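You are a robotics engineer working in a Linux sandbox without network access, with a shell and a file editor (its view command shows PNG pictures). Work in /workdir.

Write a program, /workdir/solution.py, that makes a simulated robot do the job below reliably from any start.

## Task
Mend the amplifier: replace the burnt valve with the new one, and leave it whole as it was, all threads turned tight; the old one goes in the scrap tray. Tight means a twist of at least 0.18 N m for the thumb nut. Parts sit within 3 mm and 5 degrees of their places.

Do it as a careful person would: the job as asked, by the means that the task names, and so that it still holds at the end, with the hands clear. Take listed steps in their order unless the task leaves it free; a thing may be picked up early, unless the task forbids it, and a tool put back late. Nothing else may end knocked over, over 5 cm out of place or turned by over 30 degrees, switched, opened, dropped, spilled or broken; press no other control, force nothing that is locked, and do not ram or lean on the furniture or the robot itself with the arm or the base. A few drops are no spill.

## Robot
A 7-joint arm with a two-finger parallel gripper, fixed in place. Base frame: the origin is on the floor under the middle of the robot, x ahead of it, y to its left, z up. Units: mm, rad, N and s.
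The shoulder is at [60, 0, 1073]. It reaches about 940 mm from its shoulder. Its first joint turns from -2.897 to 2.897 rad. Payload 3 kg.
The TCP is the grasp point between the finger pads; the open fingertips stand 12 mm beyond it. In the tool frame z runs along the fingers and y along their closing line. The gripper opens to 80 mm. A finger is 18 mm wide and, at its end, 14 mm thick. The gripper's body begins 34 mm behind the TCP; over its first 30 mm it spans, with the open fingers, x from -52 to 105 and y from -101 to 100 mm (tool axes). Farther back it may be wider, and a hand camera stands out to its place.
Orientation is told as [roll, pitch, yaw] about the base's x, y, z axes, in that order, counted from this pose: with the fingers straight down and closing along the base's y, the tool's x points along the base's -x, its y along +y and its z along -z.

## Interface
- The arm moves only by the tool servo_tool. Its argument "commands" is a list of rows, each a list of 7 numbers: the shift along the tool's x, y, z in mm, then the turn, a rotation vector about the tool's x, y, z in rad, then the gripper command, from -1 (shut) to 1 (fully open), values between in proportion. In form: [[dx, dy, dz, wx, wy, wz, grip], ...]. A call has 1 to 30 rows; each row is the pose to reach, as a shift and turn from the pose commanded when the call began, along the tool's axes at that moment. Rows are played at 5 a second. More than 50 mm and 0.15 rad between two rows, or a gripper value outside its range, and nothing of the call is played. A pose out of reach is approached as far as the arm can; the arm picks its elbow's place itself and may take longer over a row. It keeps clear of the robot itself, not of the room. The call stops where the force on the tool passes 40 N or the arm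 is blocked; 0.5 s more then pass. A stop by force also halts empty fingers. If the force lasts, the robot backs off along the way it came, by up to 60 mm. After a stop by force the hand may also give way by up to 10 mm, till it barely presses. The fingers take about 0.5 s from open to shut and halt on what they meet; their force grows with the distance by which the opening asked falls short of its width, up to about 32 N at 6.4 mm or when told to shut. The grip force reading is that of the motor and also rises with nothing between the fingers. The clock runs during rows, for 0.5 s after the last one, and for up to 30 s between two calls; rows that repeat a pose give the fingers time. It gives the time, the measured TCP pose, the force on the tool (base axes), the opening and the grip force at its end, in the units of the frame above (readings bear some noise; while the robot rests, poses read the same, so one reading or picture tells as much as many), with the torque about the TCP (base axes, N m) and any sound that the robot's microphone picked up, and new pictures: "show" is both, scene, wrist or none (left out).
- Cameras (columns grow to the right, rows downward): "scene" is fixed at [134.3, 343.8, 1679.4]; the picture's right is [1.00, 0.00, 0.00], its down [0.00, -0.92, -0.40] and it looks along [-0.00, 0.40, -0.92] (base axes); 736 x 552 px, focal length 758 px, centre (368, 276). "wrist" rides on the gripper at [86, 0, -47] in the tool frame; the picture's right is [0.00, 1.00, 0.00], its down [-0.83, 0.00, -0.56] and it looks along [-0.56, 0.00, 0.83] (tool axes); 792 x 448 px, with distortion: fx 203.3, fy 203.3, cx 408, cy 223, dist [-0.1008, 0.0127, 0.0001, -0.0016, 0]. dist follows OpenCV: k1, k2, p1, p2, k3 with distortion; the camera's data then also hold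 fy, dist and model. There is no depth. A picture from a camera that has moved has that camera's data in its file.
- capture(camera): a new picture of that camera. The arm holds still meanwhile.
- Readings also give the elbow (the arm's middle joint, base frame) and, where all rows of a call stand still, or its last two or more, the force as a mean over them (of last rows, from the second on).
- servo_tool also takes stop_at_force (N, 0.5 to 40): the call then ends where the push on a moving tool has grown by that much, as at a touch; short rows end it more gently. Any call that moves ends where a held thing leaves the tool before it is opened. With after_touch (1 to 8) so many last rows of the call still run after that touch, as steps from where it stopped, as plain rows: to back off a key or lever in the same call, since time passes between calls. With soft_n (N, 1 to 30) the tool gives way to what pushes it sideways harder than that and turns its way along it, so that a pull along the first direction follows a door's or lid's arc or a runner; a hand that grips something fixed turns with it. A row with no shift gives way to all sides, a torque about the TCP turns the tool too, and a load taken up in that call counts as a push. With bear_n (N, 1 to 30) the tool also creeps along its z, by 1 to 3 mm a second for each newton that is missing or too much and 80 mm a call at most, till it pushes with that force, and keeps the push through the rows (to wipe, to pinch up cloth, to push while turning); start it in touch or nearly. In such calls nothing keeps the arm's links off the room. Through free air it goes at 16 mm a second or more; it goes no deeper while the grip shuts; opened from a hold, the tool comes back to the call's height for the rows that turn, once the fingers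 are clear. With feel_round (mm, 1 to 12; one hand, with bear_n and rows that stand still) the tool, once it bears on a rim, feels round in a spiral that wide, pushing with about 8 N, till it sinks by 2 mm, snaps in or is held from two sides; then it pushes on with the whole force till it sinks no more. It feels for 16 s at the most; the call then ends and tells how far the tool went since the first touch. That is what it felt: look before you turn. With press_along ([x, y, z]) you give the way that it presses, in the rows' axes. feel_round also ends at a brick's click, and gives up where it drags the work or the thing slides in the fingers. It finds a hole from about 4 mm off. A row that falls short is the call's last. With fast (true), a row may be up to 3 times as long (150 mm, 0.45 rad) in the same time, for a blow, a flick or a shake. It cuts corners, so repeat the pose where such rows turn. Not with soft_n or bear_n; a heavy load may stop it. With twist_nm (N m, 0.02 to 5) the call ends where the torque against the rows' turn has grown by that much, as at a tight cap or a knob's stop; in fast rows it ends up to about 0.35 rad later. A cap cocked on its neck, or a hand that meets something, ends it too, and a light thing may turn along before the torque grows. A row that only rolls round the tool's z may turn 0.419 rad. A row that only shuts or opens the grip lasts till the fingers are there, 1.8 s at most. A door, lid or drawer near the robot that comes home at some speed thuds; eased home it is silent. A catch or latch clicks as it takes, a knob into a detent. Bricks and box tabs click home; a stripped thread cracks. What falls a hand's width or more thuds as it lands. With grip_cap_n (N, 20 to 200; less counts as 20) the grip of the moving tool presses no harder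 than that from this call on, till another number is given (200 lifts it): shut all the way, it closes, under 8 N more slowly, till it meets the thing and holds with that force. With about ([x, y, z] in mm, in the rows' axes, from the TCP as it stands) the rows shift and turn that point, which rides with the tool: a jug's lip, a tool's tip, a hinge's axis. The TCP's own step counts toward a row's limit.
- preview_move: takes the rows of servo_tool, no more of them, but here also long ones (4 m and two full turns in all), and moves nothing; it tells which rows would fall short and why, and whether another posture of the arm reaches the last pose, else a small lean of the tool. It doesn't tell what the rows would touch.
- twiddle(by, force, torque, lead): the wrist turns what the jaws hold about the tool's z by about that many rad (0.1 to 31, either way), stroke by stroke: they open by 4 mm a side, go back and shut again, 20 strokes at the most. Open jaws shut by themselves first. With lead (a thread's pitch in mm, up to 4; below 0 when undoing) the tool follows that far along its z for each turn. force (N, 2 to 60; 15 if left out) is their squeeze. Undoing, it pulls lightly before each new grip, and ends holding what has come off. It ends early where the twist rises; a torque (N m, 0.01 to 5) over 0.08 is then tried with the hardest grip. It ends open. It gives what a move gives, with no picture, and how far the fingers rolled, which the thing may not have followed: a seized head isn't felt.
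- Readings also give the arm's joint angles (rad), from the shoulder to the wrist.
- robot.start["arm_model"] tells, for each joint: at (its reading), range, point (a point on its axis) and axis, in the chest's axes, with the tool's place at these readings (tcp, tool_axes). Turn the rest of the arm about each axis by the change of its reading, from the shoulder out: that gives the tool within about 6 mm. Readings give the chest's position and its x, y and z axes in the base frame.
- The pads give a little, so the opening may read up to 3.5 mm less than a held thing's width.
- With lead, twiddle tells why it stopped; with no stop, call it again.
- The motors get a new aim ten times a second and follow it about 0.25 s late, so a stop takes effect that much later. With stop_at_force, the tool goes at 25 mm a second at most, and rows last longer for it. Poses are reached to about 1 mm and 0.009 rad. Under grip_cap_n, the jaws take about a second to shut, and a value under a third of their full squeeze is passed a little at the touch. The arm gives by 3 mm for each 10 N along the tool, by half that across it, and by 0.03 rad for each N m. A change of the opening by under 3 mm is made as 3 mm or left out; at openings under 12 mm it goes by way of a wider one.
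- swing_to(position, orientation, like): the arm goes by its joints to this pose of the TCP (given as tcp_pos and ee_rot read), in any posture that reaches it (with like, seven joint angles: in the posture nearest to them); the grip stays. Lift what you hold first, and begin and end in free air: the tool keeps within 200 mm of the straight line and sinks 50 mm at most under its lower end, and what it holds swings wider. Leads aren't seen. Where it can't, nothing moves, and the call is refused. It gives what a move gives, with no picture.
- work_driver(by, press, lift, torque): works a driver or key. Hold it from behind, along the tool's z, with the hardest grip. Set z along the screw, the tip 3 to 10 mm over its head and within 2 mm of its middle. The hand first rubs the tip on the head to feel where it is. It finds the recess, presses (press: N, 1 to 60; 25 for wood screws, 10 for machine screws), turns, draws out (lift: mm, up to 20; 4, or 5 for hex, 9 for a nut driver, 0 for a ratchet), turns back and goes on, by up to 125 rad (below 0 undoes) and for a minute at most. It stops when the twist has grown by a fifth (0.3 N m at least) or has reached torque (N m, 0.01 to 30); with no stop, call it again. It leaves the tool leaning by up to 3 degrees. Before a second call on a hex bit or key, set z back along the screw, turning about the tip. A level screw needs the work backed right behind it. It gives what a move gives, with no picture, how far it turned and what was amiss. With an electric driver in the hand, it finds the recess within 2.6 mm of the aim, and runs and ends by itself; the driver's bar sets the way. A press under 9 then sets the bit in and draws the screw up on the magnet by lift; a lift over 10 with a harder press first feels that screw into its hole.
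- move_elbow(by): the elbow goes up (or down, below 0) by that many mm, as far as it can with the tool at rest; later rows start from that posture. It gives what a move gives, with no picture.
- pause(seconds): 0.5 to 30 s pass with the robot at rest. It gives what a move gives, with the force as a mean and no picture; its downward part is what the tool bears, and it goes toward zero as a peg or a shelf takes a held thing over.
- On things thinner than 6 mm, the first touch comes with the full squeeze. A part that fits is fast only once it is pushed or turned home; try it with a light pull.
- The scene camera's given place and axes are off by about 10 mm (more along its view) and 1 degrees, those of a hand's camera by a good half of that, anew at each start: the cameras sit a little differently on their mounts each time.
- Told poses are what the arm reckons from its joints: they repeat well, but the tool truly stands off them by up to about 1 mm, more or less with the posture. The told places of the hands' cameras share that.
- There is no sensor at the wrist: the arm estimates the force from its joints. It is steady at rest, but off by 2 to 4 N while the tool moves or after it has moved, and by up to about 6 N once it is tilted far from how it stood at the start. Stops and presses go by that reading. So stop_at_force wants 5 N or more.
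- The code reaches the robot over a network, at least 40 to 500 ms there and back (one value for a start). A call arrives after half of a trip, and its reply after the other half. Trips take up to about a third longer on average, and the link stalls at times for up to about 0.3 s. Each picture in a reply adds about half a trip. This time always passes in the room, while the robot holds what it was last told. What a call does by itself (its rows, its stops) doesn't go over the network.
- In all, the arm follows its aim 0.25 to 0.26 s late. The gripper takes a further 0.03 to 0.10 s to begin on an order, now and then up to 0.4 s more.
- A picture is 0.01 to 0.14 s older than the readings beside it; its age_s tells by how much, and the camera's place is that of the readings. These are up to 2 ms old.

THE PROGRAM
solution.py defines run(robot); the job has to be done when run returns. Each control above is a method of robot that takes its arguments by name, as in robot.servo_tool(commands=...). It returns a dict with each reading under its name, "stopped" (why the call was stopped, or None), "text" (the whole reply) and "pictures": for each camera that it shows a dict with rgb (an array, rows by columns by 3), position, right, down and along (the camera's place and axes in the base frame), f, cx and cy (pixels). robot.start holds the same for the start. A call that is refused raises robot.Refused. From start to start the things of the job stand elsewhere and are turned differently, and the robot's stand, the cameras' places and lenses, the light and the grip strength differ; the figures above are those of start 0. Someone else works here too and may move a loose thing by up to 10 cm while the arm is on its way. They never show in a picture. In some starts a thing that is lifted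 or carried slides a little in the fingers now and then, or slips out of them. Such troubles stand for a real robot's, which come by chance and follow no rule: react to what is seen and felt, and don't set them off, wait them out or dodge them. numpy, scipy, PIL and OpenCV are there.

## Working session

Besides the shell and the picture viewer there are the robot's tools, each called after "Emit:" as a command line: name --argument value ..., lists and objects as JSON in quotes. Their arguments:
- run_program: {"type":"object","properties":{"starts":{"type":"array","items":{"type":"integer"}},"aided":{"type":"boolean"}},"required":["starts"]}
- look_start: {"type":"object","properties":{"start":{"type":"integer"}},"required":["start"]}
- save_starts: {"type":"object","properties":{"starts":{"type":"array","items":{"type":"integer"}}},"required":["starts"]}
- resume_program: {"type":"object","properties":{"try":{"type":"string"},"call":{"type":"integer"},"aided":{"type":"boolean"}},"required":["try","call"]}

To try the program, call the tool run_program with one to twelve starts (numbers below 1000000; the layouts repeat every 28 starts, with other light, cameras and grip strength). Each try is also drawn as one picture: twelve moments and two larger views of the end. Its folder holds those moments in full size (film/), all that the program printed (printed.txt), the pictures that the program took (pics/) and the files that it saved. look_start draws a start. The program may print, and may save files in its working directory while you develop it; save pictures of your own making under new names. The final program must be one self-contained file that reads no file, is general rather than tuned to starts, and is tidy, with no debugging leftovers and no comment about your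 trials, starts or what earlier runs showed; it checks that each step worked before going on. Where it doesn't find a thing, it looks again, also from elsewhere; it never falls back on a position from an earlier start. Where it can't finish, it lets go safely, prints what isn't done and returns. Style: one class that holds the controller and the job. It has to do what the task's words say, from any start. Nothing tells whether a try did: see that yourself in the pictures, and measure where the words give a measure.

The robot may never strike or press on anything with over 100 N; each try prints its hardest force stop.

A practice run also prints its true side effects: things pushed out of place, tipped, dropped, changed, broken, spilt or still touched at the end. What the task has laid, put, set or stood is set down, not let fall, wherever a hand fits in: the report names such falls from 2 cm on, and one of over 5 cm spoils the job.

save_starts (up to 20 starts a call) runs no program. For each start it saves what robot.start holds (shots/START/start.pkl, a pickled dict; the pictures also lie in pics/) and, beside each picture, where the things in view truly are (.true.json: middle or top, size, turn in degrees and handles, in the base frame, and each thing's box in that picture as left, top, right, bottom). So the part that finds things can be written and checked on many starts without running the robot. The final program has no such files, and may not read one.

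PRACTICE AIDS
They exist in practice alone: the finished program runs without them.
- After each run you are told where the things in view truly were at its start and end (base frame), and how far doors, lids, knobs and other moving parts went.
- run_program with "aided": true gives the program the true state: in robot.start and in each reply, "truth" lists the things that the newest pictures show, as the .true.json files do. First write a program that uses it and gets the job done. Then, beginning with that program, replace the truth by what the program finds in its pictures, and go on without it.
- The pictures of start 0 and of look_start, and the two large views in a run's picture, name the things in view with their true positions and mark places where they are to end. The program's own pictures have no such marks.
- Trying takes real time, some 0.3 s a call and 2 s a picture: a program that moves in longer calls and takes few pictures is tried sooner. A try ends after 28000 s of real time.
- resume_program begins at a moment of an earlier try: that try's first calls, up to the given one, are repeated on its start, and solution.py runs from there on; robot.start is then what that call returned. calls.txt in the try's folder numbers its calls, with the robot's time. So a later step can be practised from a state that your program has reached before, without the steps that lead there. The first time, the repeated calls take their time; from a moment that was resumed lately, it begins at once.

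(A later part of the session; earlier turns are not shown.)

```bash
cd /workdir && sed -n 1,440p dev/p3.py
```

```text
class Mender:
    """Controls the arm and does the job."""

    def __init__(self, robot):
        self.robot = robot
        self.reply = robot.start
        self.arm = robot.start['arm_model']
        self.limits = np.array(self.arm['range'])
        self.chest = shift(*robot.start['chest position']) @ np.block(
            [[np.array(robot.start['chest axes']).T, np.zeros((3, 1))], [np.zeros((1, 3)), 1]])
        self.opening = 80.
        self.frame = np.eye(4)   # the amplifier in the robot's base frame
        self.mount = np.eye(4)   # the hand camera's true pose, seen from its told pose
        self.where = {}          # poses of the things that are not in the hand
        self.home = {}           # poses of the parts as the hand held them on the amplifier
        self.mounted = {'nut', 'cage', 'burnt valve'}
        self.held = None         # the name of the part in the hand
        self.in_hand = None      # its pose in the tool frame
        self.stud = np.zeros(2)  # where the hand feels the stud to be
        self.side = None         # how the hand comes at the valve socket

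    # ---- Readings

    @property
    def tool(self):
        pose = shift(*self.reply['tcp_pos'])
        pose[:3, :3] = Rotation.from_euler('xyz', self.reply['ee_rot']).as_matrix()
        return inv(self.frame) @ pose @ FINGERS_DOWN

    @property
    def load(self):
        """The pose of the part in the hand."""
        return self.tool @ self.in_hand

    def view(self, picture, on_hand=True, of_load=False):
        told = shift(*picture['position'])
        told[:3, :3] = Rotation.from_matrix(np.array([picture[k] for k in ('right', 'down', 'along')]).T).as_matrix()
        eye = inv(told @ self.mount if on_hand else told) @ self.frame
        hand = finger_blocks(self.reply['grip_width']) + [PALM]
        if self.held and not of_load:
            hand += placed(self.in_hand, PARTS[self.held].blocks)
        return SimpleNamespace(
            rgb=picture['rgb'].astype(np.float32), told=told, eye=eye,
            focal=np.array([picture['f'], picture.get('fy', picture['f'])]),
            centre=np.array([picture['cx'], picture['cy']]), dist=picture.get('dist', [0.] * 5),
            hand=placed(eye @ self.tool, hand) if on_hand else [])

    def look(self, camera='wrist', of_load=False):
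        return self.view(self.robot.capture(camera=camera)['pictures'][camera], camera == 'wrist', of_load)

    # ---- The arm's kinematics

    def links(self, joints):
        """The tool's pose, and each joint's axis and a point on it."""
        pose, axes, points = inv(self.frame) @ self.chest, [], []
        for angle, at, axis, point in zip(joints, self.arm['at'], self.arm['axis'], self.arm['point']):
            axes.append(pose[:3, :3] @ axis)
            points.append(carry(pose, point))
            step = turn(*np.multiply(axis, angle - at))
            step[:3, 3] = point - step[:3, :3] @ point
            pose = pose @ step
        tool = shift(*self.arm['tcp'])
        tool[:3, :3] = np.array(self.arm['tool_axes']).T
        return pose @ tool, np.array(axes), np.array(points)

    @property
    def shoulder(self):
        return carry(inv(self.frame) @ self.chest, self.arm['point'][0])

    def outward(self, x, y):
        """The direction from the shoulder to a place."""
        return math.atan2(y - self.shoulder[1], x - self.shoulder[0])

    def raised(self, pose, height):
        """A tool pose lifted to a height, and moved outward where the elbow could not fold enough."""
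        lift = max(0, height - pose[2, 3])
        way = (carry(pose, (0, 0, -210)) - self.shoulder)[:2]
        return shift(*way / norm(way) * np.clip(370 - norm(way), 0, lift * .6), lift) @ pose

    def posture(self, goal, seed=None):
        """Joint angles that reach a pose well inside their ranges, or None."""
        middle, half = self.limits.mean(1), np.ptp(self.limits, axis=1) / 2
        x, y, _ = (self.frame @ goal)[:3, 3] - self.chest[:3, 3] - self.arm['point'][0]
        wrists = [0] if goal[2, 2] < -.7 else [-1.8, 1.8]
        seeds = [[math.atan2(y, x), .3, 0, 1.9, wrist, .9, roll] for wrist in wrists for roll in (-2.7, -.8, 1.1)]
        best, least = None, np.inf
        for joints in np.array(seeds if seed is None else [seed], float):
            for step in range(45):
                tool, axes, points = self.links(joints)
                miss = np.r_[(goal - tool)[:3, 3] / 300, rotvec(goal @ inv(tool))]
                slope = np.vstack([np.cross(axes, tool[:3, 3] - points).T / 300, axes.T])
                inverse = slope.T @ inv(slope @ slope.T + 1e-3 * np.eye(6))
                strain = (joints - middle) / half
                relax = (-strain ** 9 * [1, 1, 1, 0, 1, 1, 1] - [0, 0, .4 * joints[2], 0, 0, 0, 0]) * .4 * (step < 36)
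                change = inverse @ miss + relax - inverse @ (slope @ relax)
                joints = np.clip(joints + change / max(1, abs(change).max() / .4), *(self.limits + [.03, -.03]).T)
            cost = (strain ** 10).sum() + .1 * joints[2] ** 2
            if norm(miss) < .003 and cost < least:
                best, least = joints, cost
        return best

    def arm_points(self, joints):
        """Points on the forearm and wrist."""
        tool, _, points = self.links(joints)
        spine = np.vstack([np.linspace(points[3], points[5], 8), np.linspace(points[5], carry(tool, (0, 0, -210)), 3)])
        ball = np.array([p for p in itertools.product((-1, 0, 1), repeat=3) if any(p)])
        return (spine[:, None] + 62 * ball / norm(ball, axis=1, keepdims=True)).reshape(-1, 3)

    def obstacles(self, *ignored):
        behind = max([128.] + [max(corners(b)[:, 1]) + 5 for b in self.blocks_of('tray')])
        leaflet = block((-300, 900), (0, 200), (0, 310), shift(y=behind) @ turn(x=-.45))
        things = [b for name in self.where if name not in ignored for b in self.blocks_of(name)]
        return AMPLIFIER + [STUD, BENCH, NEIGHBOURS, leaflet] + things

    def blocks_of(self, name):
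        return placed(self.where[name], PARTS[name].blocks) if name in self.where else []

    # ---- Motion

    def play(self, rows, **options):
        """Plays rows of shifts and turns in the tool frame. Returns whether they ran to their end."""
        commands = [[*map(float, row), self.opening / 40 - 1] for row in rows]
        self.reply = self.robot.servo_tool(commands=commands, **options)
        return not self.reply['stopped']

    def jaws(self, opening):
        self.opening = float(opening)
        self.play(np.zeros((2, 6)))

    def nudge(self, x=0., y=0., z=0., yaw=0., **options):
        """A small step from the commanded pose, along the amplifier's axes."""
        axes = self.tool[:3, :3].T
        return self.play([np.r_[axes @ (x, y, z), axes @ (0, 0, yaw)]], **options)

    def move(self, goal, step=30., **options):
        """Goes straight to a pose. Returns whether nothing stopped the arm."""
        for _ in range(8):
            way = inv(self.tool) @ goal
            way = np.r_[way[:3, 3], rotvec(way)]
            count = max(1, math.ceil(max(norm(way[:3]) / step, norm(way[3:]) / .14)))
            if not self.play([way * k / count for k in range(1, min(count, 30) + 1)], **options):
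                return False
            if count <= 30:
                break
        return True

    def miss(self, goal):
        """How far the tool is from a pose, with a degree counted as a millimetre."""
        way = inv(self.tool) @ goal
        return max(norm(way[:3, 3]), math.degrees(norm(rotvec(way))))

    def arrive(self, goal, within=1.5):
        """Goes straight to a pose through free air and settles there."""
        for _ in range(4):
            if self.miss(goal) < within or not self.move(goal):
                break
        self.check_grip()
        if self.miss(goal) > 4:
            raise RuntimeError('the arm could not reach its goal')

    def feel(self, goal, force=8., step=1.5):
        """Creeps to a pose. Returns whether something stopped the hand twice at the same place."""
        last = None
        for _ in range(5):
            if self.move(goal, step, stop_at_force=force):
                self.check_grip()
                return False
            self.check_grip()
            if last is not None and norm((self.tool - last)[:3, 3]) < 1:
                break
            last = self.tool
        return True

    def rise(self, height):
        if self.tool[2, 3] < height - 3:
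            self.move(shift(z=height - self.tool[2, 3]) @ self.tool)
        self.check_grip()

    def swing(self, goal, joints):
        """Goes to a posture with all joints turning evenly, in legs that are short enough to keep to that way."""
        start = np.array(self.reply['joint angles'])
        legs = math.ceil(abs((joints - start) * [1, 1, 1, 1, 1, 1, .4]).max() + 1e-6)
        for like in np.linspace(start, joints, legs + 1)[1:]:
            pose = self.frame @ (goal if np.allclose(like, joints) else self.links(like)[0])
            self.reply = self.robot.swing_to(
                position=pose[:3, 3].tolist(), like=like.tolist(),
                orientation=Rotation.from_matrix((pose @ FINGERS_DOWN)[:3, :3]).as_euler('xyz').tolist())
            self.check_grip()
            if self.miss(inv(self.frame) @ pose) > 10:
                raise RuntimeError('the arm was stopped on its way')

    def cross_to(self, goal, joints):
        """Goes up and swings over to above a pose, at the lowest height that clears everything.
        Returns whether there was such a way."""
        blocks, points = self.obstacles(), hand_points(self.reply['grip_width'])[::3]
        if self.held:
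            points = np.vstack([points, carry(self.in_hand, skin(PARTS[self.held].blocks, 10))])
        lowest = min(self.tool[2, 3], goal[2, 3])
        for height in np.arange(lowest, max(lowest + 1, CRUISE + 150), 25):
            lifts = [np.linspace(pose, self.raised(pose, height), 10) for pose in (self.tool, goal)]
            first, last = self.posture(lifts[0][-1], self.reply['joint angles']), self.posture(lifts[1][-1], joints)
            if first is None or last is None or any(
                    clearance(np.vstack([carry(self.links(q)[0], points), self.arm_points(q)]), blocks) < 22
                    for q in np.linspace(first, last, 25)):
                continue
            gaps = [[clearance(carry(pose, points), blocks) for pose in lift] for lift in lifts]
            if all(min(gap) > min(gap[0] - 3, 10) for gap in gaps):
                if self.miss(lifts[0][-1]) > 3:
                    self.move(lifts[0][-1])
                    self.check_grip()
                try:
                    self.swing(lifts[1][-1], last)
                    return True
                except self.robot.Refused:
                    continue
        return False

    def travel(self, goal, joints=None, within=1.5):
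        """Goes to a pose from above, if need be by way of the middle of the bench."""
        joints = self.posture(goal, joints)
        if joints is None:
            raise RuntimeError('a pose is out of reach')
        if not self.cross_to(goal, joints):
            middle = overhead(80, 0, CRUISE + 50, self.outward(80, 0))
            if not (self.cross_to(middle, self.posture(middle)) and self.cross_to(goal, joints)):
                raise RuntimeError('there is no free way to a pose')
        self.arrive(goal, within)

    def look_from(self, x, y, z, yaw, tilt=0.):
        """A picture with the hand camera at that place, or None if it can't get there."""
        for change in (0, .5, -.5):
            goal = shift(x, y, z) @ overhead(0, 0, 0, yaw + change, tilt) @ shift(*np.negative(CAMERA_AT))
            if clearance(carry(goal, hand_points(self.opening)), self.obstacles()) > 15 and \
                    self.posture(goal) is not None:
                self.travel(goal)
                return self.look()
        return None

    def look_at(self, x, y, height):
        """Up to two pictures of a place, from nearly above it."""
        yaws = self.outward(x, y) + np.array([-.6, .6, -1.5, 1.5, -2.4, 2.4])
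        views = (self.look_from(x - 45 * math.cos(yaw), y - 45 * math.sin(yaw), height, yaw) for yaw in yaws)
        return list(itertools.islice(filter(None, views), 2))

    # ---- Finding the amplifier

    def spot_amplifier(self, view):
        """The amplifier's pose in the view's frame of reference, or None. It shows by its nut on the dark cage."""
        eye = inv(view.eye)[:3, 3]
        level = (inv(self.frame) @ self.chest)[2, 3] - 170
        reach = (eye[2] - level) * 1.6
        rgb, points, valid = ground_plan(view, level, [(c - reach, c + reach) for c in eye[:2]], 3)
        score, _ = match_plan(shade(rgb, YELLOW), valid, PARTS['nut'].pattern, [0.], 3, .05)
        best, highest = None, .5
        darkness = AMPLIFIER_SHADES[:, 3]
        for cell in peaks(score, 10, .25):
            poses = [shift(*eye + (points[cell] - eye) * scale) @ turn(z=yaw) @ shift(z=-CAGE_TOP - 12)
                     for scale in np.linspace(.7, 1.3, 19) for yaw in np.radians(range(0, 360, 5))]
            pixels = np.array([project(view, carry(view.eye @ pose, AMPLIFIER_SHADES[:, :3])) for pose in poses])
            seen = shade(colours(view, pixels), DARK)
            likeness = seen @ (darkness - darkness.mean()) / len(darkness) / darkness.std() / np.sqrt(seen.var(1) + .01)
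            if likeness.max() > .4:
                guess = poses[likeness.argmax()]
                x, share = fit_outlines([view], lambda x, v: v.eye @ guess @ shift(*x[:3]) @ turn(z=x[3]),
                                        AMPLIFIER_FACES, [30, 30, 60, .1], (12, 8, 4, 2), AMPLIFIER + CLOSED_CAGE)
                if share > highest:
                    best, highest = guess @ shift(*x[:3]) @ turn(z=x[3]), share
        return best

    def sightings(self):
        """Yields poses of the amplifier in the base frame: from the first pictures, then from a sweep of the arm."""
        start, pictures = self.tool, self.robot.start['pictures']
        views = [self.view(pictures['scene'], False), self.view(pictures['wrist'])]
        for angle in (None, .7, -.7, 1.4, -1.4, 2.1, -2.1):
            if angle is not None:
                self.frame, self.where = np.eye(4), {}
                goal = turn(z=angle) @ start
                joints = self.posture(goal)
                if joints is None:
                    continue
                self.rise(start[2, 3])
                self.swing(goal, joints)
                views = [self.look('scene'), self.look()]
            yield from [pose for pose in [self.spot_amplifier(view) for view in views] if pose is not None]

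    def find_amplifier(self):
        """Makes the amplifier the frame of reference and calibrates the hand camera on it."""
        for self.frame in self.sightings():
            self.where = {'burnt valve': SOCKET, 'cage': shift(z=DECK), 'nut': shift(z=CAGE_TOP)}
            view = self.look_from(0, -150, 370, 1.57)
            pose = view and self.spot_amplifier(view)
            if pose is not None and norm(pose[:3, 3]) < 120:
                self.frame = self.frame @ pose
                if self.calibrate([view]):
                    return self.plan_side()
        raise RuntimeError('the amplifier was not found')

    def calibrate(self, views):
        spots = [(-110, -70, 290, .3), (0, -250, 250, 1.57, -.5), (120, -30, 290, 3.), (80, 60, 310, 3.9),
                 (-30, -20, 310, 1.57, .35), (-70, 50, 310, -.7)] + BENCH_VIEWS
        views = views + [view for view in (self.look_from(*spot) for spot in spots) if view]
        share = 0
        for count, reaches in ((1, (20, 10)), (2, (10, 6)), (4, (5, 3, 2, 2))):
            x, share = fit_outlines(
                views, lambda x, v: inv(v.told @ self.mount @ motion(x)) @ self.frame @ shift(*x[6:9]) @ turn(z=x[9]),
                AMPLIFIER_FACES[:count], [5] * 3 + [.01] * 3 + [10] * 3 + [.05], reaches, AMPLIFIER + CLOSED_CAGE)
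            self.mount, self.frame = self.mount @ motion(x), self.frame @ shift(*x[6:9]) @ turn(z=x[9])
        for view in views:
            view.eye = inv(view.told @ self.mount) @ self.frame
        if share < .6 or len(views) < 5:
            self.mount = np.eye(4)
            return False
        self.note_things(views[-2:])
        return True

    # ---- Finding loose things

    def screens(self, name):
        """The boxes that may hide a thing."""
        return AMPLIFIER + (self.blocks_of('cage') if name != 'cage' else [])

    def refine(self, name, pose, views, reaches=(4, 3, 2), rise=.3):
        """Fits a resting thing's place and yaw to the views. Returns its pose and how well it fits."""
        def moved(x):
            return shift(*pose[:3, 3] + x[:3]) @ turn(z=x[3]) @ shift(*-pose[:3, 3]) @ pose

        x, share = fit_outlines(views, lambda x, view: view.eye @ moved(x), PARTS[name].faces,
                                [5, 5, rise, .15 if name != 'nut' else 1e-6], reaches,
                                placed(inv(pose), self.screens(name)) + PARTS[name].core)
        return moved(x), share

    def is_burnt(self, pose, view):
        """Whether a valve's glass is brown."""
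        glass = np.array([(0, 0, z) for z in range(44, 72, 2)])
        red, _, blue = np.median(colours(view, project(view, carry(view.eye @ pose, glass))[None])[0], 0)
        return red > 1.45 * blue

    def spot(self, name, views, area=SEARCH_AREA, floor=0.):
        """The pose of a thing that rests at that height within the area, or None."""
        part, best, highest = PARTS[name], None, .3
        for view in views:
            rgb, points, valid = ground_plan(view, floor + part.level, area, 2)
            screens = placed(view.eye, self.screens(name))
            valid &= ~hidden(carry(view.eye, points.reshape(-1, 3)), screens, 0).reshape(valid.shape)
            if valid.sum() < 200:
                continue
            score, yaws = match_plan(shade(rgb, part.tint), valid, part.pattern, part.yaws, 2, .08)
            for cell in peaks(score, 3, .35):
                pose, share = self.refine(name, shift(*points[cell]) @ turn(z=yaws[cell]) @ part.rest, views,
                                          (4, 3, 2) if part is VALVE else (10, 5, 3, 2))
                if part is VALVE and self.is_burnt(pose, view) != (name == 'burnt valve'):
                    continue
                if share * score[cell] > highest:
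                    best, highest = pose, share * score[cell]
        if name == 'cage' and best is not None and best[:3, 0] @ self.where[name][:3, 0] < 0:
            return best @ turn(z=math.pi)
        return best

    def note_things(self, views):
        """Brings the places of the loose things up to date, as far as the views show them."""
        for name in PARTS:
            if name != self.held and name not in self.mounted:
                pose = self.spot(name, views)
                if pose is not None:
                    self.where[name] = pose

    def survey(self):
        self.note_things([view for view in (self.look_from(*spot) for spot in BENCH_VIEWS) if view])

    def guesses(self, name):
        """Yields where a thing may be: where it was, then where it shows in views from more and more sides."""
        if name in self.where:
            yield self.where[name]
        views = []
        for spots in [BENCH_VIEWS] + [[spot] for spot in SPARE_VIEWS]:
            views = views[-1:] + [view for view in (self.look_from(*spot) for spot in spots) if view]
            pose = self.spot(name, views)
            if pose is not None:
                yield pose

    def locate(self, name):
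        """Finds a loose thing and measures its pose from near by. Returns the views that show it."""
        for guess in self.guesses(name):
            x, y, _ = carry(guess, corners(PARTS[name].blocks[0]).mean(0) if name == 'tray' else inv(PARTS[name].rest)[:3, 3])
            views = self.look_at(x, y, 290 if name in ('cage', 'tray') else 225)
            pose = self.spot(name, views, ((x - 150, x + 150), (y - 150, y + 150)))
            if pose is not None:
                self.where[name] = pose
                if norm((pose - guess)[:2, 3]) < 30:
                    return views
                return self.locate(name)
        raise RuntimeError(f'the {name} was not found')

    def confirm(self, name, views=()):
        """Checks in a new picture that a thing is still where it was, and measures it again."""
        view = self.look()
        pose, share = self.refine(name, self.where[name], [view], (8, 4, 2))
        if share < .35 or norm((pose - self.where[name])[:2, 3]) > 7:
            raise RuntimeError(f'the {name} is no longer where it was')
        self.where[name], _ = self.refine(name, self.where[name], [*views, view])

    # ---- Taking and laying down

    def check_grip(self):
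        if self.held and self.reply['grip_width'] < 15:
            name, self.where[self.held], self.held = self.held, self.load, None
            raise RuntimeError(f'the {name} slipped out of the fingers')

    def shut_on(self, name):
        self.jaws(0)
        if abs(self.reply['grip_width'] - PARTS[name].width) > 6:
            raise RuntimeError(f'the fingers missed the {name}')
        self.held, self.in_hand = name, between_pads(inv(self.tool) @ self.where.pop(name))

    def let_go(self, opening):
        if self.held:
            self.where[self.held], self.held = self.load, None
        self.jaws(opening)

    def measure_load(self):
        """Measures how the part sits between the fingers."""
        view, part, guess = self.look(of_load=True), PARTS[self.held], self.in_hand
        x, _ = fit_outlines([view], lambda x, v: v.eye @ self.tool @ motion(x) @ guess,
                            getattr(part, 'held_faces', part.faces), [3, 1, 3, .01, .05, .02], (10, 6, 3, 2, 2), part.core)
        self.in_hand = between_pads(motion(x) @ guess)

    def descend_on(self, name, hold, opening, views=()):
        """Brings the open fingers round a thing, after a last look from just above it."""
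        self.jaws(opening)
        self.travel(shift(z=45) @ self.where[name] @ hold)
        self.confirm(name, views)
        goal = self.where[name] @ hold
        self.arrive(shift(z=32) @ goal, .5)
        if self.feel(goal, step=3) and self.tool[2, 3] > goal[2, 3] + 4:
            raise RuntimeError(f'something is in the way of the fingers at the {name}')
        self.arrive(shift(z=max(0, self.tool[2, 3] - goal[2, 3])) @ goal, .6)

    def choose(self, options):
```

```bash
cd /workdir && sed -n 440,860p dev/p3.py
```

```text
    def choose(self, options):
        """The best of (score, tool pose, ...) options that the arm reaches, at ease if it can. None if there is none."""
        strained = None
        for option in sorted(options, key=lambda option: -option[0])[:60]:
            joints = self.posture(option[1])
            if joints is not None:
                hover = shift(z=45) @ option[1]
                above = [self.posture(self.raised(hover, hover[2, 3] + z), joints) for z in (0, 60, 160)]
                if all(q is not None for q in above):
                    if abs(np.array(above + [joints])[..., None] - self.limits).min() > .15:
                        return option
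                    strained = strained or option
        return strained

    def lay_down(self, goal, opening, into=None):
        """Lowers the held part at a tool pose till it rests, lets go and rises."""
        self.travel(shift(z=45) @ goal, within=.8)
        if into:
            self.confirm(into)
        if self.feel(shift(z=12) @ goal, step=4):
            raise RuntimeError(f'something is in the way of the {self.held}')
        if not self.feel(shift(z=-12) @ goal, 7):
            raise RuntimeError(f'nothing bears the {self.held}')
        self.let_go(opening)
        self.rise(self.tool[2, 3] + 45)

    def park(self):
        """Sets the nut or the cage down on a free part of the bench, out of the way of the work to come."""
        part, opening = PARTS[self.held], PARTS[self.held].width + 20
        blocks, options = [b for b in self.obstacles() if b is not BENCH], []
        points = np.vstack([carry(inv(self.in_hand), hand_points(opening)[::3]), skin(part.blocks, 10)])
        needed = [self.side.points]
        if 'tray' in self.where:
            needed.append(carry(self.where['tray'], TRAY_ROOM))
        needed = np.vstack(needed)
        wanted = carry(self.where.get('new valve', shift(z=500)) @ sideways(62, math.pi, .14), hand_points(44))
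        tool_yaw = math.atan2(*inv(self.in_hand)[1::-1, 0])
        (x0, x1), (y0, y1) = FREE_BENCH
        for x, y, yaw in itertools.product(range(x0, x1, 20), range(y0, y1, 20), np.arange(4) * math.pi / 2):
            pose = shift(x, y) @ turn(z=yaw - tool_yaw)
            foot = carry(pose, corners(part.blocks[0]))
            edge = min(foot[:, 0].min() - x0, x1 - foot[:, 0].max(), foot[:, 1].min() - y0, y1 - foot[:, 1].max())
            if edge < 0 or clearance(foot, blocks) < 12:
                continue
            there = placed(pose, part.blocks)
            gap = min(clearance(carry(pose, points), blocks), clearance(needed, there))
            if gap > 8:
                score = 2 * min(gap, 25) + np.clip(clearance(wanted, there), 0, 25) + min(edge, 40) / 3
                turned = norm(rotvec(pose @ inv(self.load)))
                options.append((score - turned + (x if self.held == 'nut' else -x) / 60, pose @ inv(self.in_hand)))
        choice = self.choose(options)
        if choice is None:
            raise RuntimeError(f'there is no room for the {self.held}')
        self.lay_down(choice[1], opening)

    def pick_up(self, name, height):
        """Takes the nut or the cage from the bench, from above."""
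        views, opening = self.locate(name), PARTS[name].width + 20
        blocks, points = [b for b in self.obstacles(name) if b is not BENCH], hand_points(opening)
        holds = [overhead(0, 0, height, yaw) for yaw in np.radians(range(0, 360, 30 if name == 'nut' else 180))]
        options = [(min(clearance(carry(self.where[name] @ hold, points), blocks), 20)
                    - norm(rotvec(inv(self.tool) @ self.where[name] @ hold)), self.where[name] @ hold, hold)
                   for hold in holds]
        choice = self.choose([option for option in options if option[0] > 0])
        if choice is None:
            raise RuntimeError(f'the fingers have no room round the {name}')
        self.descend_on(name, choice[2], opening, views)
        self.shut_on(name)
        self.rise(self.tool[2, 3] + 30)

    def peck(self, goals, clear, depth):
        """Lowers the held part toward one tool pose after another, till it comes within a depth of one.
        Returns that pose, or None."""
        for goal in goals:
            self.arrive(shift(z=clear) @ goal, .35)
            self.feel(goal, 7)
            if self.tool[2, 3] < goal[2, 3] + depth:
                return goal
            self.rise(goal[2, 3] + clear + 3)
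        return None

    # ---- The nut

    def over_stud(self, height):
        """The tool's pose over the stud, with the wrist in the middle of its range."""
        return overhead(*self.stud, height, self.outward(*self.stud) + .3)

    def twiddle(self, **options):
        self.reply = self.robot.twiddle(**options)
        self.opening = 0. if self.reply['grip_width'] < 30 else 36.
        return self.reply['stopped'] or ''

    def nut_lifts(self):
        """Whether a light pull raises the nut. If so, the fingers keep it."""
        start = self.tool
        self.jaws(0)
        if self.reply['grip_width'] > 20 and not self.feel(shift(z=8) @ start, 7, 1) and self.reply['force'][2] > -5:
            return True
        self.jaws(36)
        self.arrive(start, .6)
        return False

    def unscrew_nut(self):
        self.descend_on('nut', inv(self.where['nut']) @ self.over_stud(CAGE_TOP + NUT_HOLD), 42)
        centres, risen = [], 0
        for _ in range(8):
            stop = self.twiddle(by=-10.5, force=20, lead=-THREAD_PITCH, **({'torque': .6} if risen < 1 else {}))
            if 'come off' in stop:
                break
            centres.append(self.tool[:2, 3])
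            self.stud = np.mean(centres, 0)
            risen = min(THREAD_LENGTH, risen + abs(self.reply['fingers rolled']) * THREAD_PITCH / math.tau)
            self.arrive(self.over_stud(CAGE_TOP + NUT_HOLD + risen), .6)
            if (stop or risen == THREAD_LENGTH) and self.nut_lifts():
                break
        else:
            raise RuntimeError('the nut does not come off')
        self.held, self.in_hand = 'nut', FINGERS_DOWN @ shift(z=-NUT_HOLD)
        self.mounted.remove('nut')
        del self.where['nut']
        self.rise(CAGE_TOP + 50)
        self.measure_load()
        self.home['nut'] = self.in_hand

    def start_nut(self):
        """Lowers the held nut over the stud onto the start of its thread."""
        self.travel(self.over_stud(CAGE_TOP + 45))
        self.measure_load()
        x, _, z = self.in_hand[:3, 3]
        rings = [(r * math.cos(a), r * math.sin(a)) for r in (1.3, 2.6) for a in np.arange(0, math.tau, 1.4 / r)]
        goals = [self.over_stud(CAGE_TOP) @ shift(dx - x, dy, -z) for dx, dy in [(0, 0)] + rings]
        if self.peck(goals, 17, THREAD_LENGTH + 3) is None:
            raise RuntimeError('the nut does not go over the stud')
        self.where['nut'], self.held = shift(*self.stud, CAGE_TOP), None
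        self.mounted.add('nut')

    def screw_nut(self):
        for _ in range(8):
            stop = self.twiddle(by=12.5, force=15, lead=THREAD_PITCH, torque=.22)
            self.arrive(self.over_stud(max(self.tool[2, 3], CAGE_TOP + NUT_HOLD)), .6)
            if stop:
                return

    def stroke(self, count):
        """Turns the wrist clockwise in small steps. Returns the twist read after each."""
        twists = []
        for _ in range(count):
            self.nudge(yaw=-.04)
            twists.append(self.reply['moment'][2])
        return np.array(twists)

    def tighten_nut(self):
        start = self.over_stud(CAGE_TOP + NUT_HOLD) @ turn(z=-.4)
        self.arrive(start, .5)
        idle = self.stroke(20)[4:].mean()
        for _ in range(4):
            self.arrive(start, .5)
            self.jaws(0)
            twist = self.stroke(20)[8:].mean() - idle
            self.jaws(40)
            if twist > TIGHT + .04:
                return
        raise RuntimeError('the nut does not come tight')

    # ---- The cage

    def lift_cage(self):
        holds = [overhead(0, 0, CAGE_HOLD, yaw) for yaw in (math.pi, 0)]
        choice = self.choose([(-k, self.where['cage'] @ hold, hold) for k, hold in enumerate(holds)])
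        self.descend_on('cage', choice[2], 74)
        self.shut_on('cage')
        self.measure_load()
        self.home['cage'] = shift(self.load[0, 3], (self.load[1, 3] + self.stud[1]) / 2, self.load[2, 3])
        self.mounted.remove('cage')
        self.move(shift(z=20) @ self.tool, 5)
        self.rise(CAGE_TOP + 120)

    def settle_cage(self, goal):
        """Wiggles the cage under a light push till it drops between its tabs. Returns whether it is down."""
        for size in (.8, 1.4, 2., 2.8, None):
            if self.tool[2, 3] < goal[2, 3] + 1.5 or size is None:
                return self.tool[2, 3] < goal[2, 3] + 1.5
            self.move(shift(z=self.tool[2, 3] - goal[2, 3]) @ goal)
            self.play([(0, size * math.sin(k * math.tau / 6), 0, 0, 0, size * .012 * math.sin(k * math.tau / 30))
                       for k in range(1, 31)], bear_n=5)

    def lower_cage(self):
        self.measure_load()
        self.travel(shift(z=135) @ self.home['cage'] @ inv(self.in_hand))
        self.measure_load()
        goal = self.home['cage'] @ inv(self.in_hand)
        self.arrive(shift(z=115) @ goal, .5)
        if self.feel(shift(z=20) @ goal, step=4):
            raise RuntimeError('the cage does not go over the valves')
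        goal = self.peck([shift(dx, 0, -4) @ goal for dx in (0, 1.5, -1.5, 3, -3)], 22, 11)
        if goal is None or not self.settle_cage(shift(z=4) @ goal):
            raise RuntimeError('the cage does not sit down')
        self.let_go(74)
        self.mounted.add('cage')
        self.rise(CAGE_TOP + 50)

    # ---- The valves

    def plan_side(self):
        """Chooses the direction from which the hand takes a valve in the socket."""
        best = -np.inf
        blocks = self.obstacles('cage', 'nut', 'burnt valve')
        for azimuth in np.radians([-35, -42, -50, -57, -87, -92]):
            goal = SOCKET @ sideways(65, azimuth, .14)
            joints = self.posture(goal)
            if joints is None or self.posture(shift(z=130) @ goal @ shift(z=-60), joints) is None:
                continue
            hand = np.vstack([carry(goal @ shift(z=-back), hand_points(34)) for back in (0, 30, 60)])
            arm = np.vstack([self.arm_points(joints), carry(shift(*-60 * goal[:3, 2]), self.arm_points(joints))])
            gap = min(clearance(hand, blocks), clearance(arm, blocks) - 5)
            score = min(gap, 5) + 20 * min(.4, abs(joints[:, None] - self.limits).min())
            if gap > 1 and score > best:
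                best, self.side = score, SimpleNamespace(azimuth=azimuth, joints=joints, points=np.vstack([hand, arm]))
        if self.side is None:
            raise RuntimeError('the valve socket is out of reach')

    def pull_valve(self):
        seated = SOCKET @ turn(z=self.side.azimuth + math.pi)
        hold = sideways(65, math.pi, .14)
        self.jaws(34)
        self.travel(seated @ hold @ shift(z=-55), self.side.joints)
        self.where['burnt valve'], _ = self.refine('burnt valve', seated, [self.look()], (5, 3, 2))
        goal = shift(*self.where['burnt valve'][:3, 3]) @ turn(z=self.side.azimuth + math.pi) @ hold
        self.arrive(goal @ shift(z=-30), .5)
        self.feel(goal, step=3)
        self.arrive(goal, .5)
        self.shut_on('burnt valve')
        self.measure_load()
        self.home['valve'] = shift(*self.load[:3, 3]) @ turn(z=self.side.azimuth + math.pi)
        self.move(shift(z=25) @ self.tool, 2)
        self.mounted.remove('burnt valve')
        self.rise(self.tool[2, 3] + 80)

    def lying(self, x, y, floor, yaw):
        return shift(x, y, floor + VALVE.level) @ turn(z=yaw) @ VALVE.rest

    def lay_in_tray(self):
        self.locate('tray')
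        self.measure_load()
        tray, blocks, points = self.where['tray'], self.obstacles(), hand_points(42)
        valve, options = skin(VALVE.blocks, 8), []
        walls = self.blocks_of('tray')[1:]
        for x, y, yaw, dip in itertools.product((-15, -5, 5, 15), (-12, 0, 12), np.radians([0, 25, 155, 180, 205, 335]),
                                                (0, .07)):
            pose = tray @ self.lying(x, y, 4, yaw) @ shift(z=11) @ turn(y=-dip) @ shift(z=-11)
            goal = pose @ inv(self.in_hand)
            gap = min(clearance(carry(shift(z=2) @ goal, points), blocks) + 3, clearance(carry(pose, valve), walls))
            options.append((gap - 10 * dip, goal))
        choice = self.choose([option for option in options if option[0] > 2])
        if choice is None:
            raise RuntimeError('the hand has no room over the tray')
        self.lay_down(choice[1], 42, 'tray')

    def valve_holds(self, pose, holds, openings):
        """Options (clearance, tool pose, hold, opening) for taking a lying valve."""
        blocks = [b for b in self.obstacles('new valve') if b is not BENCH]
        return [(min(clearance(carry(pose @ hold, hand_points(opening)), blocks), opening / 2 - 14) - penalty,
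                 pose @ hold, hold, opening) for hold, penalty in holds for opening in openings]

    def take_new_valve(self):
        """Takes the new valve near its dome, with the camera on the dome's side, as the socket needs it."""
        ready = [(shift(x=-1.5) @ sideways(height, math.pi, slope), abs(height - 63) / 8 + abs(slope - .14) * 10)
                 for height in (60, 63, 66, 69) for slope in (.08, .14)]
        for _ in range(4):
            views = self.locate('new valve')
            self.note_things(views)
            pose = self.where['new valve']
            choice = self.choose([o for o in self.valve_holds(pose, ready, (36, 44)) if o[0] > 2])
            if choice:
                self.descend_on('new valve', *choice[2:], views)
                self.shut_on('new valve')
                self.rise(self.tool[2, 3] + 30)
                self.measure_load()
                return
            self.shift_valve(views, ready[3:4])
        raise RuntimeError('the new valve cannot be taken')

    def shift_valve(self, views, ready):
        """Lays a badly placed valve where the hand has room to take it well."""
        pose = self.where['new valve']
        for lift in (1.5, 17):
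            holds = [(shift(x=-lift) @ sideways(height, math.pi, 0) @ turn(z=flip) @ turn(y=lean), abs(height - 45) / 20)
                     for height in (40, 47, 54, 61, 68) for flip in (0, math.pi) for lean in (0, .15)]
            choice = self.choose([o for o in self.valve_holds(pose, holds, (36, 44)) if o[0] > .5])
            if choice:
                break
        else:
            raise RuntimeError('the fingers have no room round the new valve')
        self.descend_on('new valve', *choice[2:], views)
        self.shut_on('new valve')
        (x0, x1), (y0, y1) = FREE_BENCH
        blocks, options = [b for b in self.obstacles() if b is not BENCH], []
        valve = skin(VALVE.blocks, 10)
        for x, y, yaw in itertools.product(range(x0 + 55, x1 - 50, 25), range(y0 + 55, y1 - 50, 25), np.radians(range(0, 360, 45))):
            spot = self.lying(x, y, 0, yaw)
            if clearance(carry(spot, valve), blocks) > 25:
                gap = clearance(np.vstack([carry(spot @ hold, hand_points(44)[::3]) for hold in (ready[0][0], inv(self.in_hand))]), blocks)
                cost = norm((spot - pose)[:3, 3]) / 30 + norm(rotvec(inv(pose) @ spot))
                options.append((min(gap, 15) - cost, spot @ ready[0][0], spot))
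        choice = self.choose(options)
        if choice is None:
            raise RuntimeError('there is no room for the new valve')
        self.rise(self.tool[2, 3] + 20)
        self.lay_down(choice[2] @ inv(self.in_hand), 44)

    def seat_valve(self):
        seat = self.home['valve']
        self.travel(shift(z=75) @ seat @ inv(self.in_hand), self.side.joints)
        self.measure_load()
        offsets = [(0, 0), (2, 0), (-2, 0), (0, 2), (0, -2), (4, 0), (-4, 0), (2, 2), (2, -2), (-2, 2), (-2, -2)]
        goal = self.peck([seat @ shift(dx, dy) @ inv(self.in_hand) for dx, dy in offsets], 17, 8)
        if goal is None:
            raise RuntimeError('the valve does not go into the socket')
        for _ in range(25):
            self.nudge(z=-1.2)
            if 'snap' in self.reply['text'] or self.reply['force'][2] > 28 or self.tool[2, 3] < goal[2, 3] - 4:
                break
        if 'snap' not in self.reply['text']:
            raise RuntimeError('the valve does not snap home')
        self.let_go(34)
        self.mounted.add('new valve')
        self.move(self.tool @ shift(z=-55), 10)

    # ---- The job

    def remove_nut(self):
        if 'nut' in self.mounted:
            self.unscrew_nut()
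        elif not self.held:
            self.pick_up('nut', NUT_HOLD)
        self.park()

    def remove_cage(self):
        if 'cage' in self.mounted:
            self.lift_cage()
        elif not self.held:
            self.pick_up('cage', CAGE_HOLD)
        self.park()

    def scrap_valve(self):
        if 'burnt valve' in self.mounted:
            self.survey()
            self.pull_valve()
        elif not self.held:
            raise RuntimeError('lost')
        self.lay_in_tray()

    def fit_valve(self):
        if not self.held:
            self.take_new_valve()
        self.seat_valve()

    def fit_cage(self):
        if not self.held:
            self.pick_up('cage', CAGE_HOLD)
        self.lower_cage()

    def fit_nut(self):
        if 'nut' in self.mounted:
            self.descend_on('nut', inv(self.where['nut']) @ self.over_stud(CAGE_TOP + NUT_HOLD), 42)
        else:
            if not self.held:
                self.pick_up('nut', NUT_HOLD)
            self.start_nut()
        self.screw_nut()
        self.tighten_nut()
        self.rise(CRUISE)

    def recover(self):
        """Gets the hand clear and looks over the bench again."""
        if not self.held and self.reply['grip_width'] > 15:
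            self.jaws(min(80, max(self.opening, self.reply['grip_width'] + 8)))
        self.move(self.raised(self.tool, self.tool[2, 3] + 110), 10)
        self.check_grip()
        self.survey()

    def mend(self):
        steps = [self.find_amplifier, self.remove_nut, self.remove_cage, self.scrap_valve, self.fit_valve, self.fit_cage,
                 self.fit_nut]
        for step in steps[getattr(self, 'done', 0):]:
            for _ in range(3):
                try:
                    step()
                    break
                except RuntimeError as trouble:
                    print('TROUBLE', trouble)
                    self.recover()
            else:
                print('NOT DONE')
                return
            self.done = getattr(self, 'done', 0) + 1


def run(robot):
    Mender(robot).mend()
```

```bash
cd /workdir; cat dev/wrap.py; cat dev/build.sh; cat dev/snap.py; cat dev/dry.py; cat dev/dryall.sh; cat dev/resume.py; ls dev; ls
```

```text
# ======== practice-only logging ========
import pickle as _pk, traceback as _tb, time as _time
_Base = Mender
import builtins as _bi
def print(*a):
    _bi.print(*a); t = ' '.join(map(str, a))
    if any(k in t for k in ('TROUBLE', 'MOVED', 'FAILED', 'thud', 'Not done', 'Trying')) and 'SUMMARY' not in t: _ST.notes.append(f'{_ST.calls}:' + t.strip()[-110:])
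_fit = fit_outlines
_ST = SimpleNamespace(n=0, calls=0, tag='', truth={}, fits=[], save=True, touched=set(), snaps={}, notes=[], holding=lambda: None)
def _draw(view, pose, faces, blockers):
    ps = []
    for s, t in faces:
        P, px, n, f = outline(view, pose, s, blockers); ps.append(px[f])
    a = np.vstack(ps + [project(view, pose[None, :3, 3]).clip(5, 440)]); x0, y0 = np.maximum(a.min(0) - 25, 0).astype(int); x1, y1 = (a.max(0) + 25).astype(int)
    im = (255 * (view.rgb[y0:y1, x0:x1, ::-1] / 255) ** .7).astype(np.uint8); sc = 320 / max(im.shape[:2])
    im = cv2.resize(im, None, fx=sc, fy=sc, interpolation=cv2.INTER_CUBIC)
    for p in a: cv2.circle(im, tuple(np.round((p - [x0, y0] + .5) * sc - .5).astype(int).tolist()), 1, (0, 255, 0), -1)
    out = np.zeros((322, 322, 3), np.uint8); out[:im.shape[0], :im.shape[1]] = im; return out
def fit_outlines(views, pose_in, faces, spread, reaches, blockers=()):
    x, share = _fit(views, pose_in, faces, spread, reaches, blockers)
    _ST.last = (views[-1], pose_in(x, views[-1]), faces, blockers, share) if views else None
    return x, share
class _Rob:
    def __init__(s, robot): s.r = robot; s.start = robot.start; s.Refused = robot.Refused; s.seen(robot.start)
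    def seen(s, r):
        for t in r.get('truth') or []:
            o = _ST.truth.get(t['name']); c = lambda t: np.array(t.get('centre', t.get('top')))
            if o and t['name'] != 'machine head' and norm(c(o) - c(t)) > 2.5 and t['name'] not in _ST.touched: print('   MOVED', t['name'], o['call'], c(o), '->', _ST.calls, c(t), t.get('yaw'), t.get('tilt'))
            if t['name'] != _ST.holding(): _ST.touched.discard(t['name'])
            _ST.truth[t['name']] = dict(t, call=_ST.calls)
        if _ST.holding(): _ST.touched.add(_ST.holding())
    def __getattr__(s, name):
        def f(**kw):
            try: r = getattr(s.r, name)(**kw)
            except s.Refused as e: _ST.calls += 1; print('   refused', name, e); raise
            _ST.calls += 1; s.seen(r)
            extra = [l for l in r.get('text', '').split('\n') if 'heard' in l]
            st = r.get('stopped')
            if extra or (st and 'as much as was asked' not in st): print('   !', _ST.calls, name, st, extra, r.get('tcp_pos'), r.get('grip_width'))
            return r
        return f
_TN = {'nut': ('thumb nut', 8), 'cage': ('valve cage', 46), 'tray': ('scrap', 4), 'holder': ('valve holder', 9), 'new valve': ('new valve', 45.5), 'burnt valve': ('burnt valve', 45.5)}
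def _f(a, n=1): return str(np.round(np.array(a, float), n).tolist()).replace(' ', '')
class Mender(_Base):
    def __init__(s, robot):
        super().__init__(_Rob(robot)); _ST.holding = lambda: s.held and _TN[s.held][0]; s.tiles = []; s.pics = []
    def shut_on(s, name):
        super().shut_on(name); _ST.touched.add(_TN[name][0])
    def err(s, name, pose):
        t = _ST.truth.get(_TN[name][0])
        if not t or t['call'] < _ST.calls - 1: return ''
        return f"err {_f(carry(pose, [0, 0, _TN[name][1]]) - carry(inv(s.frame), t.get('centre', t.get('top'))))} tilt {t.get('tilt')} vs {math.degrees(math.acos(min(1, pose[2, 2]))):.1f}"
    def tile(s, tag):
        if _ST.last:
            im = _draw(*_ST.last[:4]); cv2.putText(im, f'{_ST.calls} {tag} {_ST.last[4]:.2f}', (3, 14), 0, .45, (0, 0, 255), 1); s.tiles.append(im)
    def look(s, *a, **k):
        v = super().look(*a, **k)
        s.pics.append(dict(call=_ST.calls, stack=[f.name for f in _tb.extract_stack()[-14:-1] if f.name != 'w'], view={**vars(v), 'rgb': v.rgb.astype(np.uint8)}, tool=s.tool, frame=s.frame, mount=s.mount, held=s.held, in_hand=s.in_hand, where=dict(s.where), width=s.reply['grip_width'], truth={k: t for k, t in _ST.truth.items() if t['call'] == _ST.calls}))
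        return v
    def finish(s):
        _pk.dump(s.pics, open('pics.pkl', 'wb')); _pk.dump(_ST.snaps, open('snaps.pkl', 'wb'))
        if s.tiles:
            t = s.tiles + [np.zeros_like(s.tiles[0])] * (-len(s.tiles) % 6); cv2.imwrite('fits.png', np.vstack([np.hstack(t[i:i + 6]) for i in range(0, len(t), 6)]))
def _wrap(name, after=None):
    base = getattr(_Base, name, None)
    if base is None: return
    def w(s, *a, **k):
        if after is None: print(f"{_ST.calls} t{s.reply['time']:.0f} > {name} {[x for x in a if isinstance(x, str)]}")
        if after is None: _ST.snaps[_ST.calls] = _pk.dumps({k: v for k, v in vars(s).items() if k not in ('robot', 'tiles', 'pics', 'reply')})
        before = s.in_hand
        if name in ('twiddle', 'nut_lifts'): _ST.touched.add('thumb nut')
        try: r = base(s, *a, **k)
        except RuntimeError:
            if name == 'confirm': s.tile('FAILED ' + a[0])
            raise
        if after: print('  ', _ST.calls, name, after(s, a, r, before))
        return r
    setattr(Mender, name, w)
for _n in 'find_amplifier plan_side unscrew_nut park lift_cage locate pull_valve lay_in_tray take_new_valve shift_valve slide_valve seat_valve pick_up lower_cage survey start_nut screw_nut tighten_nut recover inspect'.split(): _wrap(_n)
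def _ml(s, a, r, before):
    s.tile(s.held); d = s.in_hand @ inv(before)
    return f"{s.held} share {_ST.last[4]:.2f} moved {_f(d[:3, 3])} {_f(np.degrees(rotvec(d)))} w {s.reply['grip_width']} {s.err(s.held, s.load)}"
_wrap('measure_load', _ml)
def _do(s, a, r, b):
    s.tile('descend ' + a[0]); return f"{a[0]} share {_ST.last[4]:.2f} {s.err(a[0], s.where[a[0]])}"
_wrap('confirm', _do)
_wrap('spot', lambda s, a, r, b: f"{a[0]} {None if r is None else _f(r[:3, 3]) + ' ' + s.err(a[0], r)}")
_wrap('feel', lambda s, a, r, b: f"{r} at {_f(s.tool[:3, 3])} goal {_f(a[0][:3, 3])} F {s.reply['force']}")
_wrap('twiddle', lambda s, a, r, b: f"{_f(s.tool[:3, 3])} {r} rolled {s.reply.get('fingers rolled')} w {s.reply['grip_width']}")
_wrap('stroke', lambda s, a, r, b: f"{r[8:].mean():.3f} {_f(r, 2)}")
_wrap('calibrate', lambda s, a, r, b: f"{r} share {_ST.last and _ST.last[4]:.2f} {s.err('cage', shift(z=DECK)) if 'valve cage' in _ST.truth else ''} mount {_f(s.mount[:3, 3])}")
_wrap('nut_lifts', lambda s, a, r, b: f"{r} {s.reply['force']}")
_wrap('settle_cage', lambda s, a, r, b: f"{r} {_f(s.tool[:3, 3])} goal {_f(a[0][:3, 3])}")
_wrap('let_go', lambda s, a, r, b: f"tool {_f(s.tool[:3, 3])}")
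def run(robot):
    m = Mender(robot); t0 = _time.process_time()
    try: m.mend()
    except Exception: print('FAILED', _tb.format_exc())
    print('END calls', _ST.calls, 'time', m.reply['time'], 'cpu', round(_time.process_time() - t0), 'side', m.side and round(math.degrees(m.side.azimuth)), m.side and _f(m.side.joints, 2))
    m.finish(); print(' ' * 3000 + '\nSUMMARY', _ST.notes, 'done', getattr(m, 'done', 0))
#!/bin/bash
cd /workdir; cat dev/p1.py dev/p2.py dev/p3.py > dev/sol.py
if [ "$1" = final ]; then cp dev/sol.py solution.py; else cat dev/sol.py dev/wrap.py $1 > solution.py; fi
python -c "import solution" && wc -l dev/sol.py
from k import *
def snap(run,call):
    S=pickle.load(open(glob.glob(f'runs/{run}*')[0]+'/snaps.pkl','rb')); st=pickle.loads(S[max(c for c in S if c<=call)])
    m=Mender.__new__(Mender); vars(m).update(st); return m
"kinematic dry run: perception replaced by truth"
import sys,json,glob,pickle,time,traceback; sys.path.insert(0,'dev')
import sol
from sol import *
class Fake:
    class Refused(Exception): pass
    def __init__(s,start): s.start=start; s.q=np.array(start['joint angles']); s.w=80.; s.worst=(99,''); s.calls=0
    def rep(s,stopped=None,text=''):
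        m=s.m; T=m.frame@m.links(s.q)[0]; s.calls+=1
        return {'tcp_pos':T[:3,3].tolist(),'ee_rot':Rotation.from_matrix((T@FINGERS_DOWN)[:3,:3]).as_euler('xyz').tolist(),'joint angles':s.q.tolist(),'grip_width':s.w,'stopped':stopped,'text':text+' snap','force':[0,0,0],'moment':[0,0,.3*(s.w<30)],'time':0,'fingers rolled':12.5}
    def ik(s,goal,q):
        m=s.m
        for _ in range(12):
            tool,axes,points=m.links(q); miss=np.r_[(goal-tool)[:3,3]/300,rotvec(goal@inv(tool))]
            if norm(miss)<2e-4: break
            J=np.vstack([np.cross(axes,tool[:3,3]-points).T/300,axes.T]); q=np.clip(q+J.T@inv(J@J.T+1e-4*np.eye(6))@miss,*m.limits.T)
        return q,norm(miss)
    def check(s):
        m=s.m
        if m.frame[2,3]==0: return
        T=m.links(s.q)[0]; obs=[b for b in m.obstacles(getattr(m,'target',None)) if b is not BENCH]
        g=min(clearance(carry(T,hand_points(s.w)[::2]),obs),clearance(m.arm_points(s.q),obs))
        if g<s.worst[0]: s.worst=(round(float(g),1),[f.name for f in traceback.extract_stack() if f.filename.endswith('sol.py')][1:4])
    def servo_tool(s,commands,**o):
        T=s.m.links(s.q)[0]
        for r in commands:
            s.q,e=s.ik(T@motion(r),s.q)
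            if e>.01: print('    short',round(e,3),np.round(s.q,2),[f.name for f in traceback.extract_stack() if f.filename.endswith('sol.py')][1:]); break
        op=(r[6]+1)*40; s.w=op if op>5 else (s.w if s.m.held else PARTS[s.m.target].width); s.check()
        return s.rep()
    def swing_to(s,position,orientation,like):
        T=shift(*position); T[:3,:3]=Rotation.from_euler('xyz',orientation).as_matrix()
        s.q,e=s.ik(inv(s.m.frame)@T@FINGERS_DOWN,np.array(like)); s.check(); return s.rep()
    def twiddle(s,by,**o):
        if by<0: s.w=25; return s.rep('come off')
        s.w=39; return s.rep('twist')
class Dry(Mender):
    def look(s,*a,**k): s.nlook=getattr(s,'nlook',0)+1; return SimpleNamespace(eye=np.eye(4))
    def refine(s,name,pose,*a,**k): return pose,1.
    def spot(s,name,views,*a,**k): return s.where.get(name) if views else None
    def measure_load(s,*a,**k): return 1.
    def is_burnt(s,*a): return True
    def descend_on(s,name,*a): s.target=name; super().descend_on(name,*a)
    def pull_valve(s): s.target='burnt valve'; super().pull_valve()
    def let_go(s,o):
        if s.held: s.target=s.held
        super().let_go(o)
    def feel(s,goal,*a,**k):
        who=traceback.extract_stack()[-2].name
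        up={'lay_down':12*(k.get('step') is None),'peck':4}.get(who,0)
        s.move(shift(z=up)@goal); return up>0
    def find_amplifier(s):
        s.frame=s.A; s.where={'burnt valve':SOCKET,'cage':shift(z=DECK),'nut':shift(z=CAGE_TOP)}
        s.where.update(s.things); s.plan_side()
    def recover(s): raise
sol.fit_outlines=lambda views,f,faces,spread,*a,**k:(np.zeros(len(spread)),1.)
def layout(k,rng):
    st=pickle.load(open(f'shots/{k}/start.pkl','rb')); T={t['name']:t for f in glob.glob(f'shots/{k}/pics/*.true.json') for t in json.load(open(f))['things']}
    c=T['valve cage']; A=shift(*c['centre'][:2],740)@turn(z=np.radians(c['yaw'])); rel=lambda t,key='centre':inv(A)@shift(*t[key][:2],740)@turn(z=np.radians(t['yaw']))
    th={}
    if 'scrap' in T: th['tray']=rel(T['scrap'],'top')
    else: th['tray']=shift(255,47)
    if 'valve holder' in T: th['holder']=rel(T['valve holder'])
    p=rel(T['new valve'])[:3,3] if 'new valve' in T else np.array([90,-100,0])
    obs=AMPLIFIER+[b for n in th for b in placed(th[n],PARTS[n].blocks)]
    for i in range(200):
        v=shift(*p[:2]+rng.normal(size=2)*i/10,VALVE.level)@turn(z=rng.uniform(0,6.28))@VALVE.rest
        if clearance(carry(v,skin(VALVE.blocks,5)),obs)>2: break
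    th['new valve']=v
    return st,A,th
if __name__=='__main__':
    for k in map(int,sys.argv[2:]):
        st,A,th=layout(k,np.random.default_rng(k+100*int(sys.argv[1]))); r=Fake(st); m=Dry(r); r.m=m; m.A,m.things=A,th; m.reply=r.rep(); t=time.process_time()
        try: m.mend(); res='ok'
        except Exception as e: res=f'FAIL {e!r} '+str([f.name for f in traceback.extract_tb(e.__traceback__)][1:])
        print(k,res,'calls',r.calls,'looks',getattr(m,'nlook',0),'worst',r.worst,'az',m.side and round(math.degrees(m.side.azimuth)),'cpu',round(time.process_time()-t),flush=True)
export OMP_NUM_THREADS=1 OPENBLAS_NUM_THREADS=1; cd /workdir; (python dev/dry.py $1 $(seq 0 13) > /tmp/d1 2>&1 &  python dev/dry.py $1 $(seq 14 27) > /tmp/d2 2>&1; wait); cat /tmp/d1 /tmp/d2 | cut -c1-220
"usage: resume.py RUN SNAPCALL file  -> solution.py that restores the snapshot and runs go(m) from file"
import sys,pickle,glob,base64,subprocess
d=glob.glob(f'runs/{sys.argv[1]}*')[0]; S=pickle.load(open(d+'/snaps.pkl','rb')); n=int(sys.argv[2])
print(sorted(S)); k=max(c for c in S if c<=n)
extra=f'''
import base64 as _b
_SNAP={base64.b64encode(S[k])!r}
{open(sys.argv[3]).read()}
def run(robot):
    st=_pk.loads(_b.b64decode(_SNAP)); t0=_time.process_time()
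    class R:
        start=dict(robot.start,arm_model=st['arm'],**{{'chest position':st['chest'][:3,3],'chest axes':st['chest'][:3,:3].T}}); Refused=robot.Refused
        def __getattr__(s,n): return getattr(robot,n)
    m=Mender(R()); vars(m).update(st); _ST.calls={n}
    try: go(m)
    except Exception: print('FAILED', _tb.format_exc())
    print('END calls', _ST.calls, 'time', m.reply['time']); m.finish()
'''
open('/tmp/extra.py','w').write(extra); subprocess.run(['dev/build.sh','/tmp/extra.py'])
ba.py
base.py
build.sh
c1.py
cam.py
d0.npy
dry.py
dryall.sh
ds.pkl
e1.py
e10.py
e11.py
e2.py
e3.py
e4.py
e5.py
e6.py
e7.py
e8.py
e9.py
geo.py
h.py
ikstudy.py
k.py
mont.py
old
p1.py
p2.py
p3.py
resume.py
runs.pkl
snap.py
sol.py
t1.py
t2.py
t3.py
t4.py
t5.py
t6.py
t7.py
t8.py
t9.py
vcand.py
vdata.py
veval.py
vrep.py
vsnap.py
wrap.py
dev
pics
runs
shots
solution.py
start0
v
```

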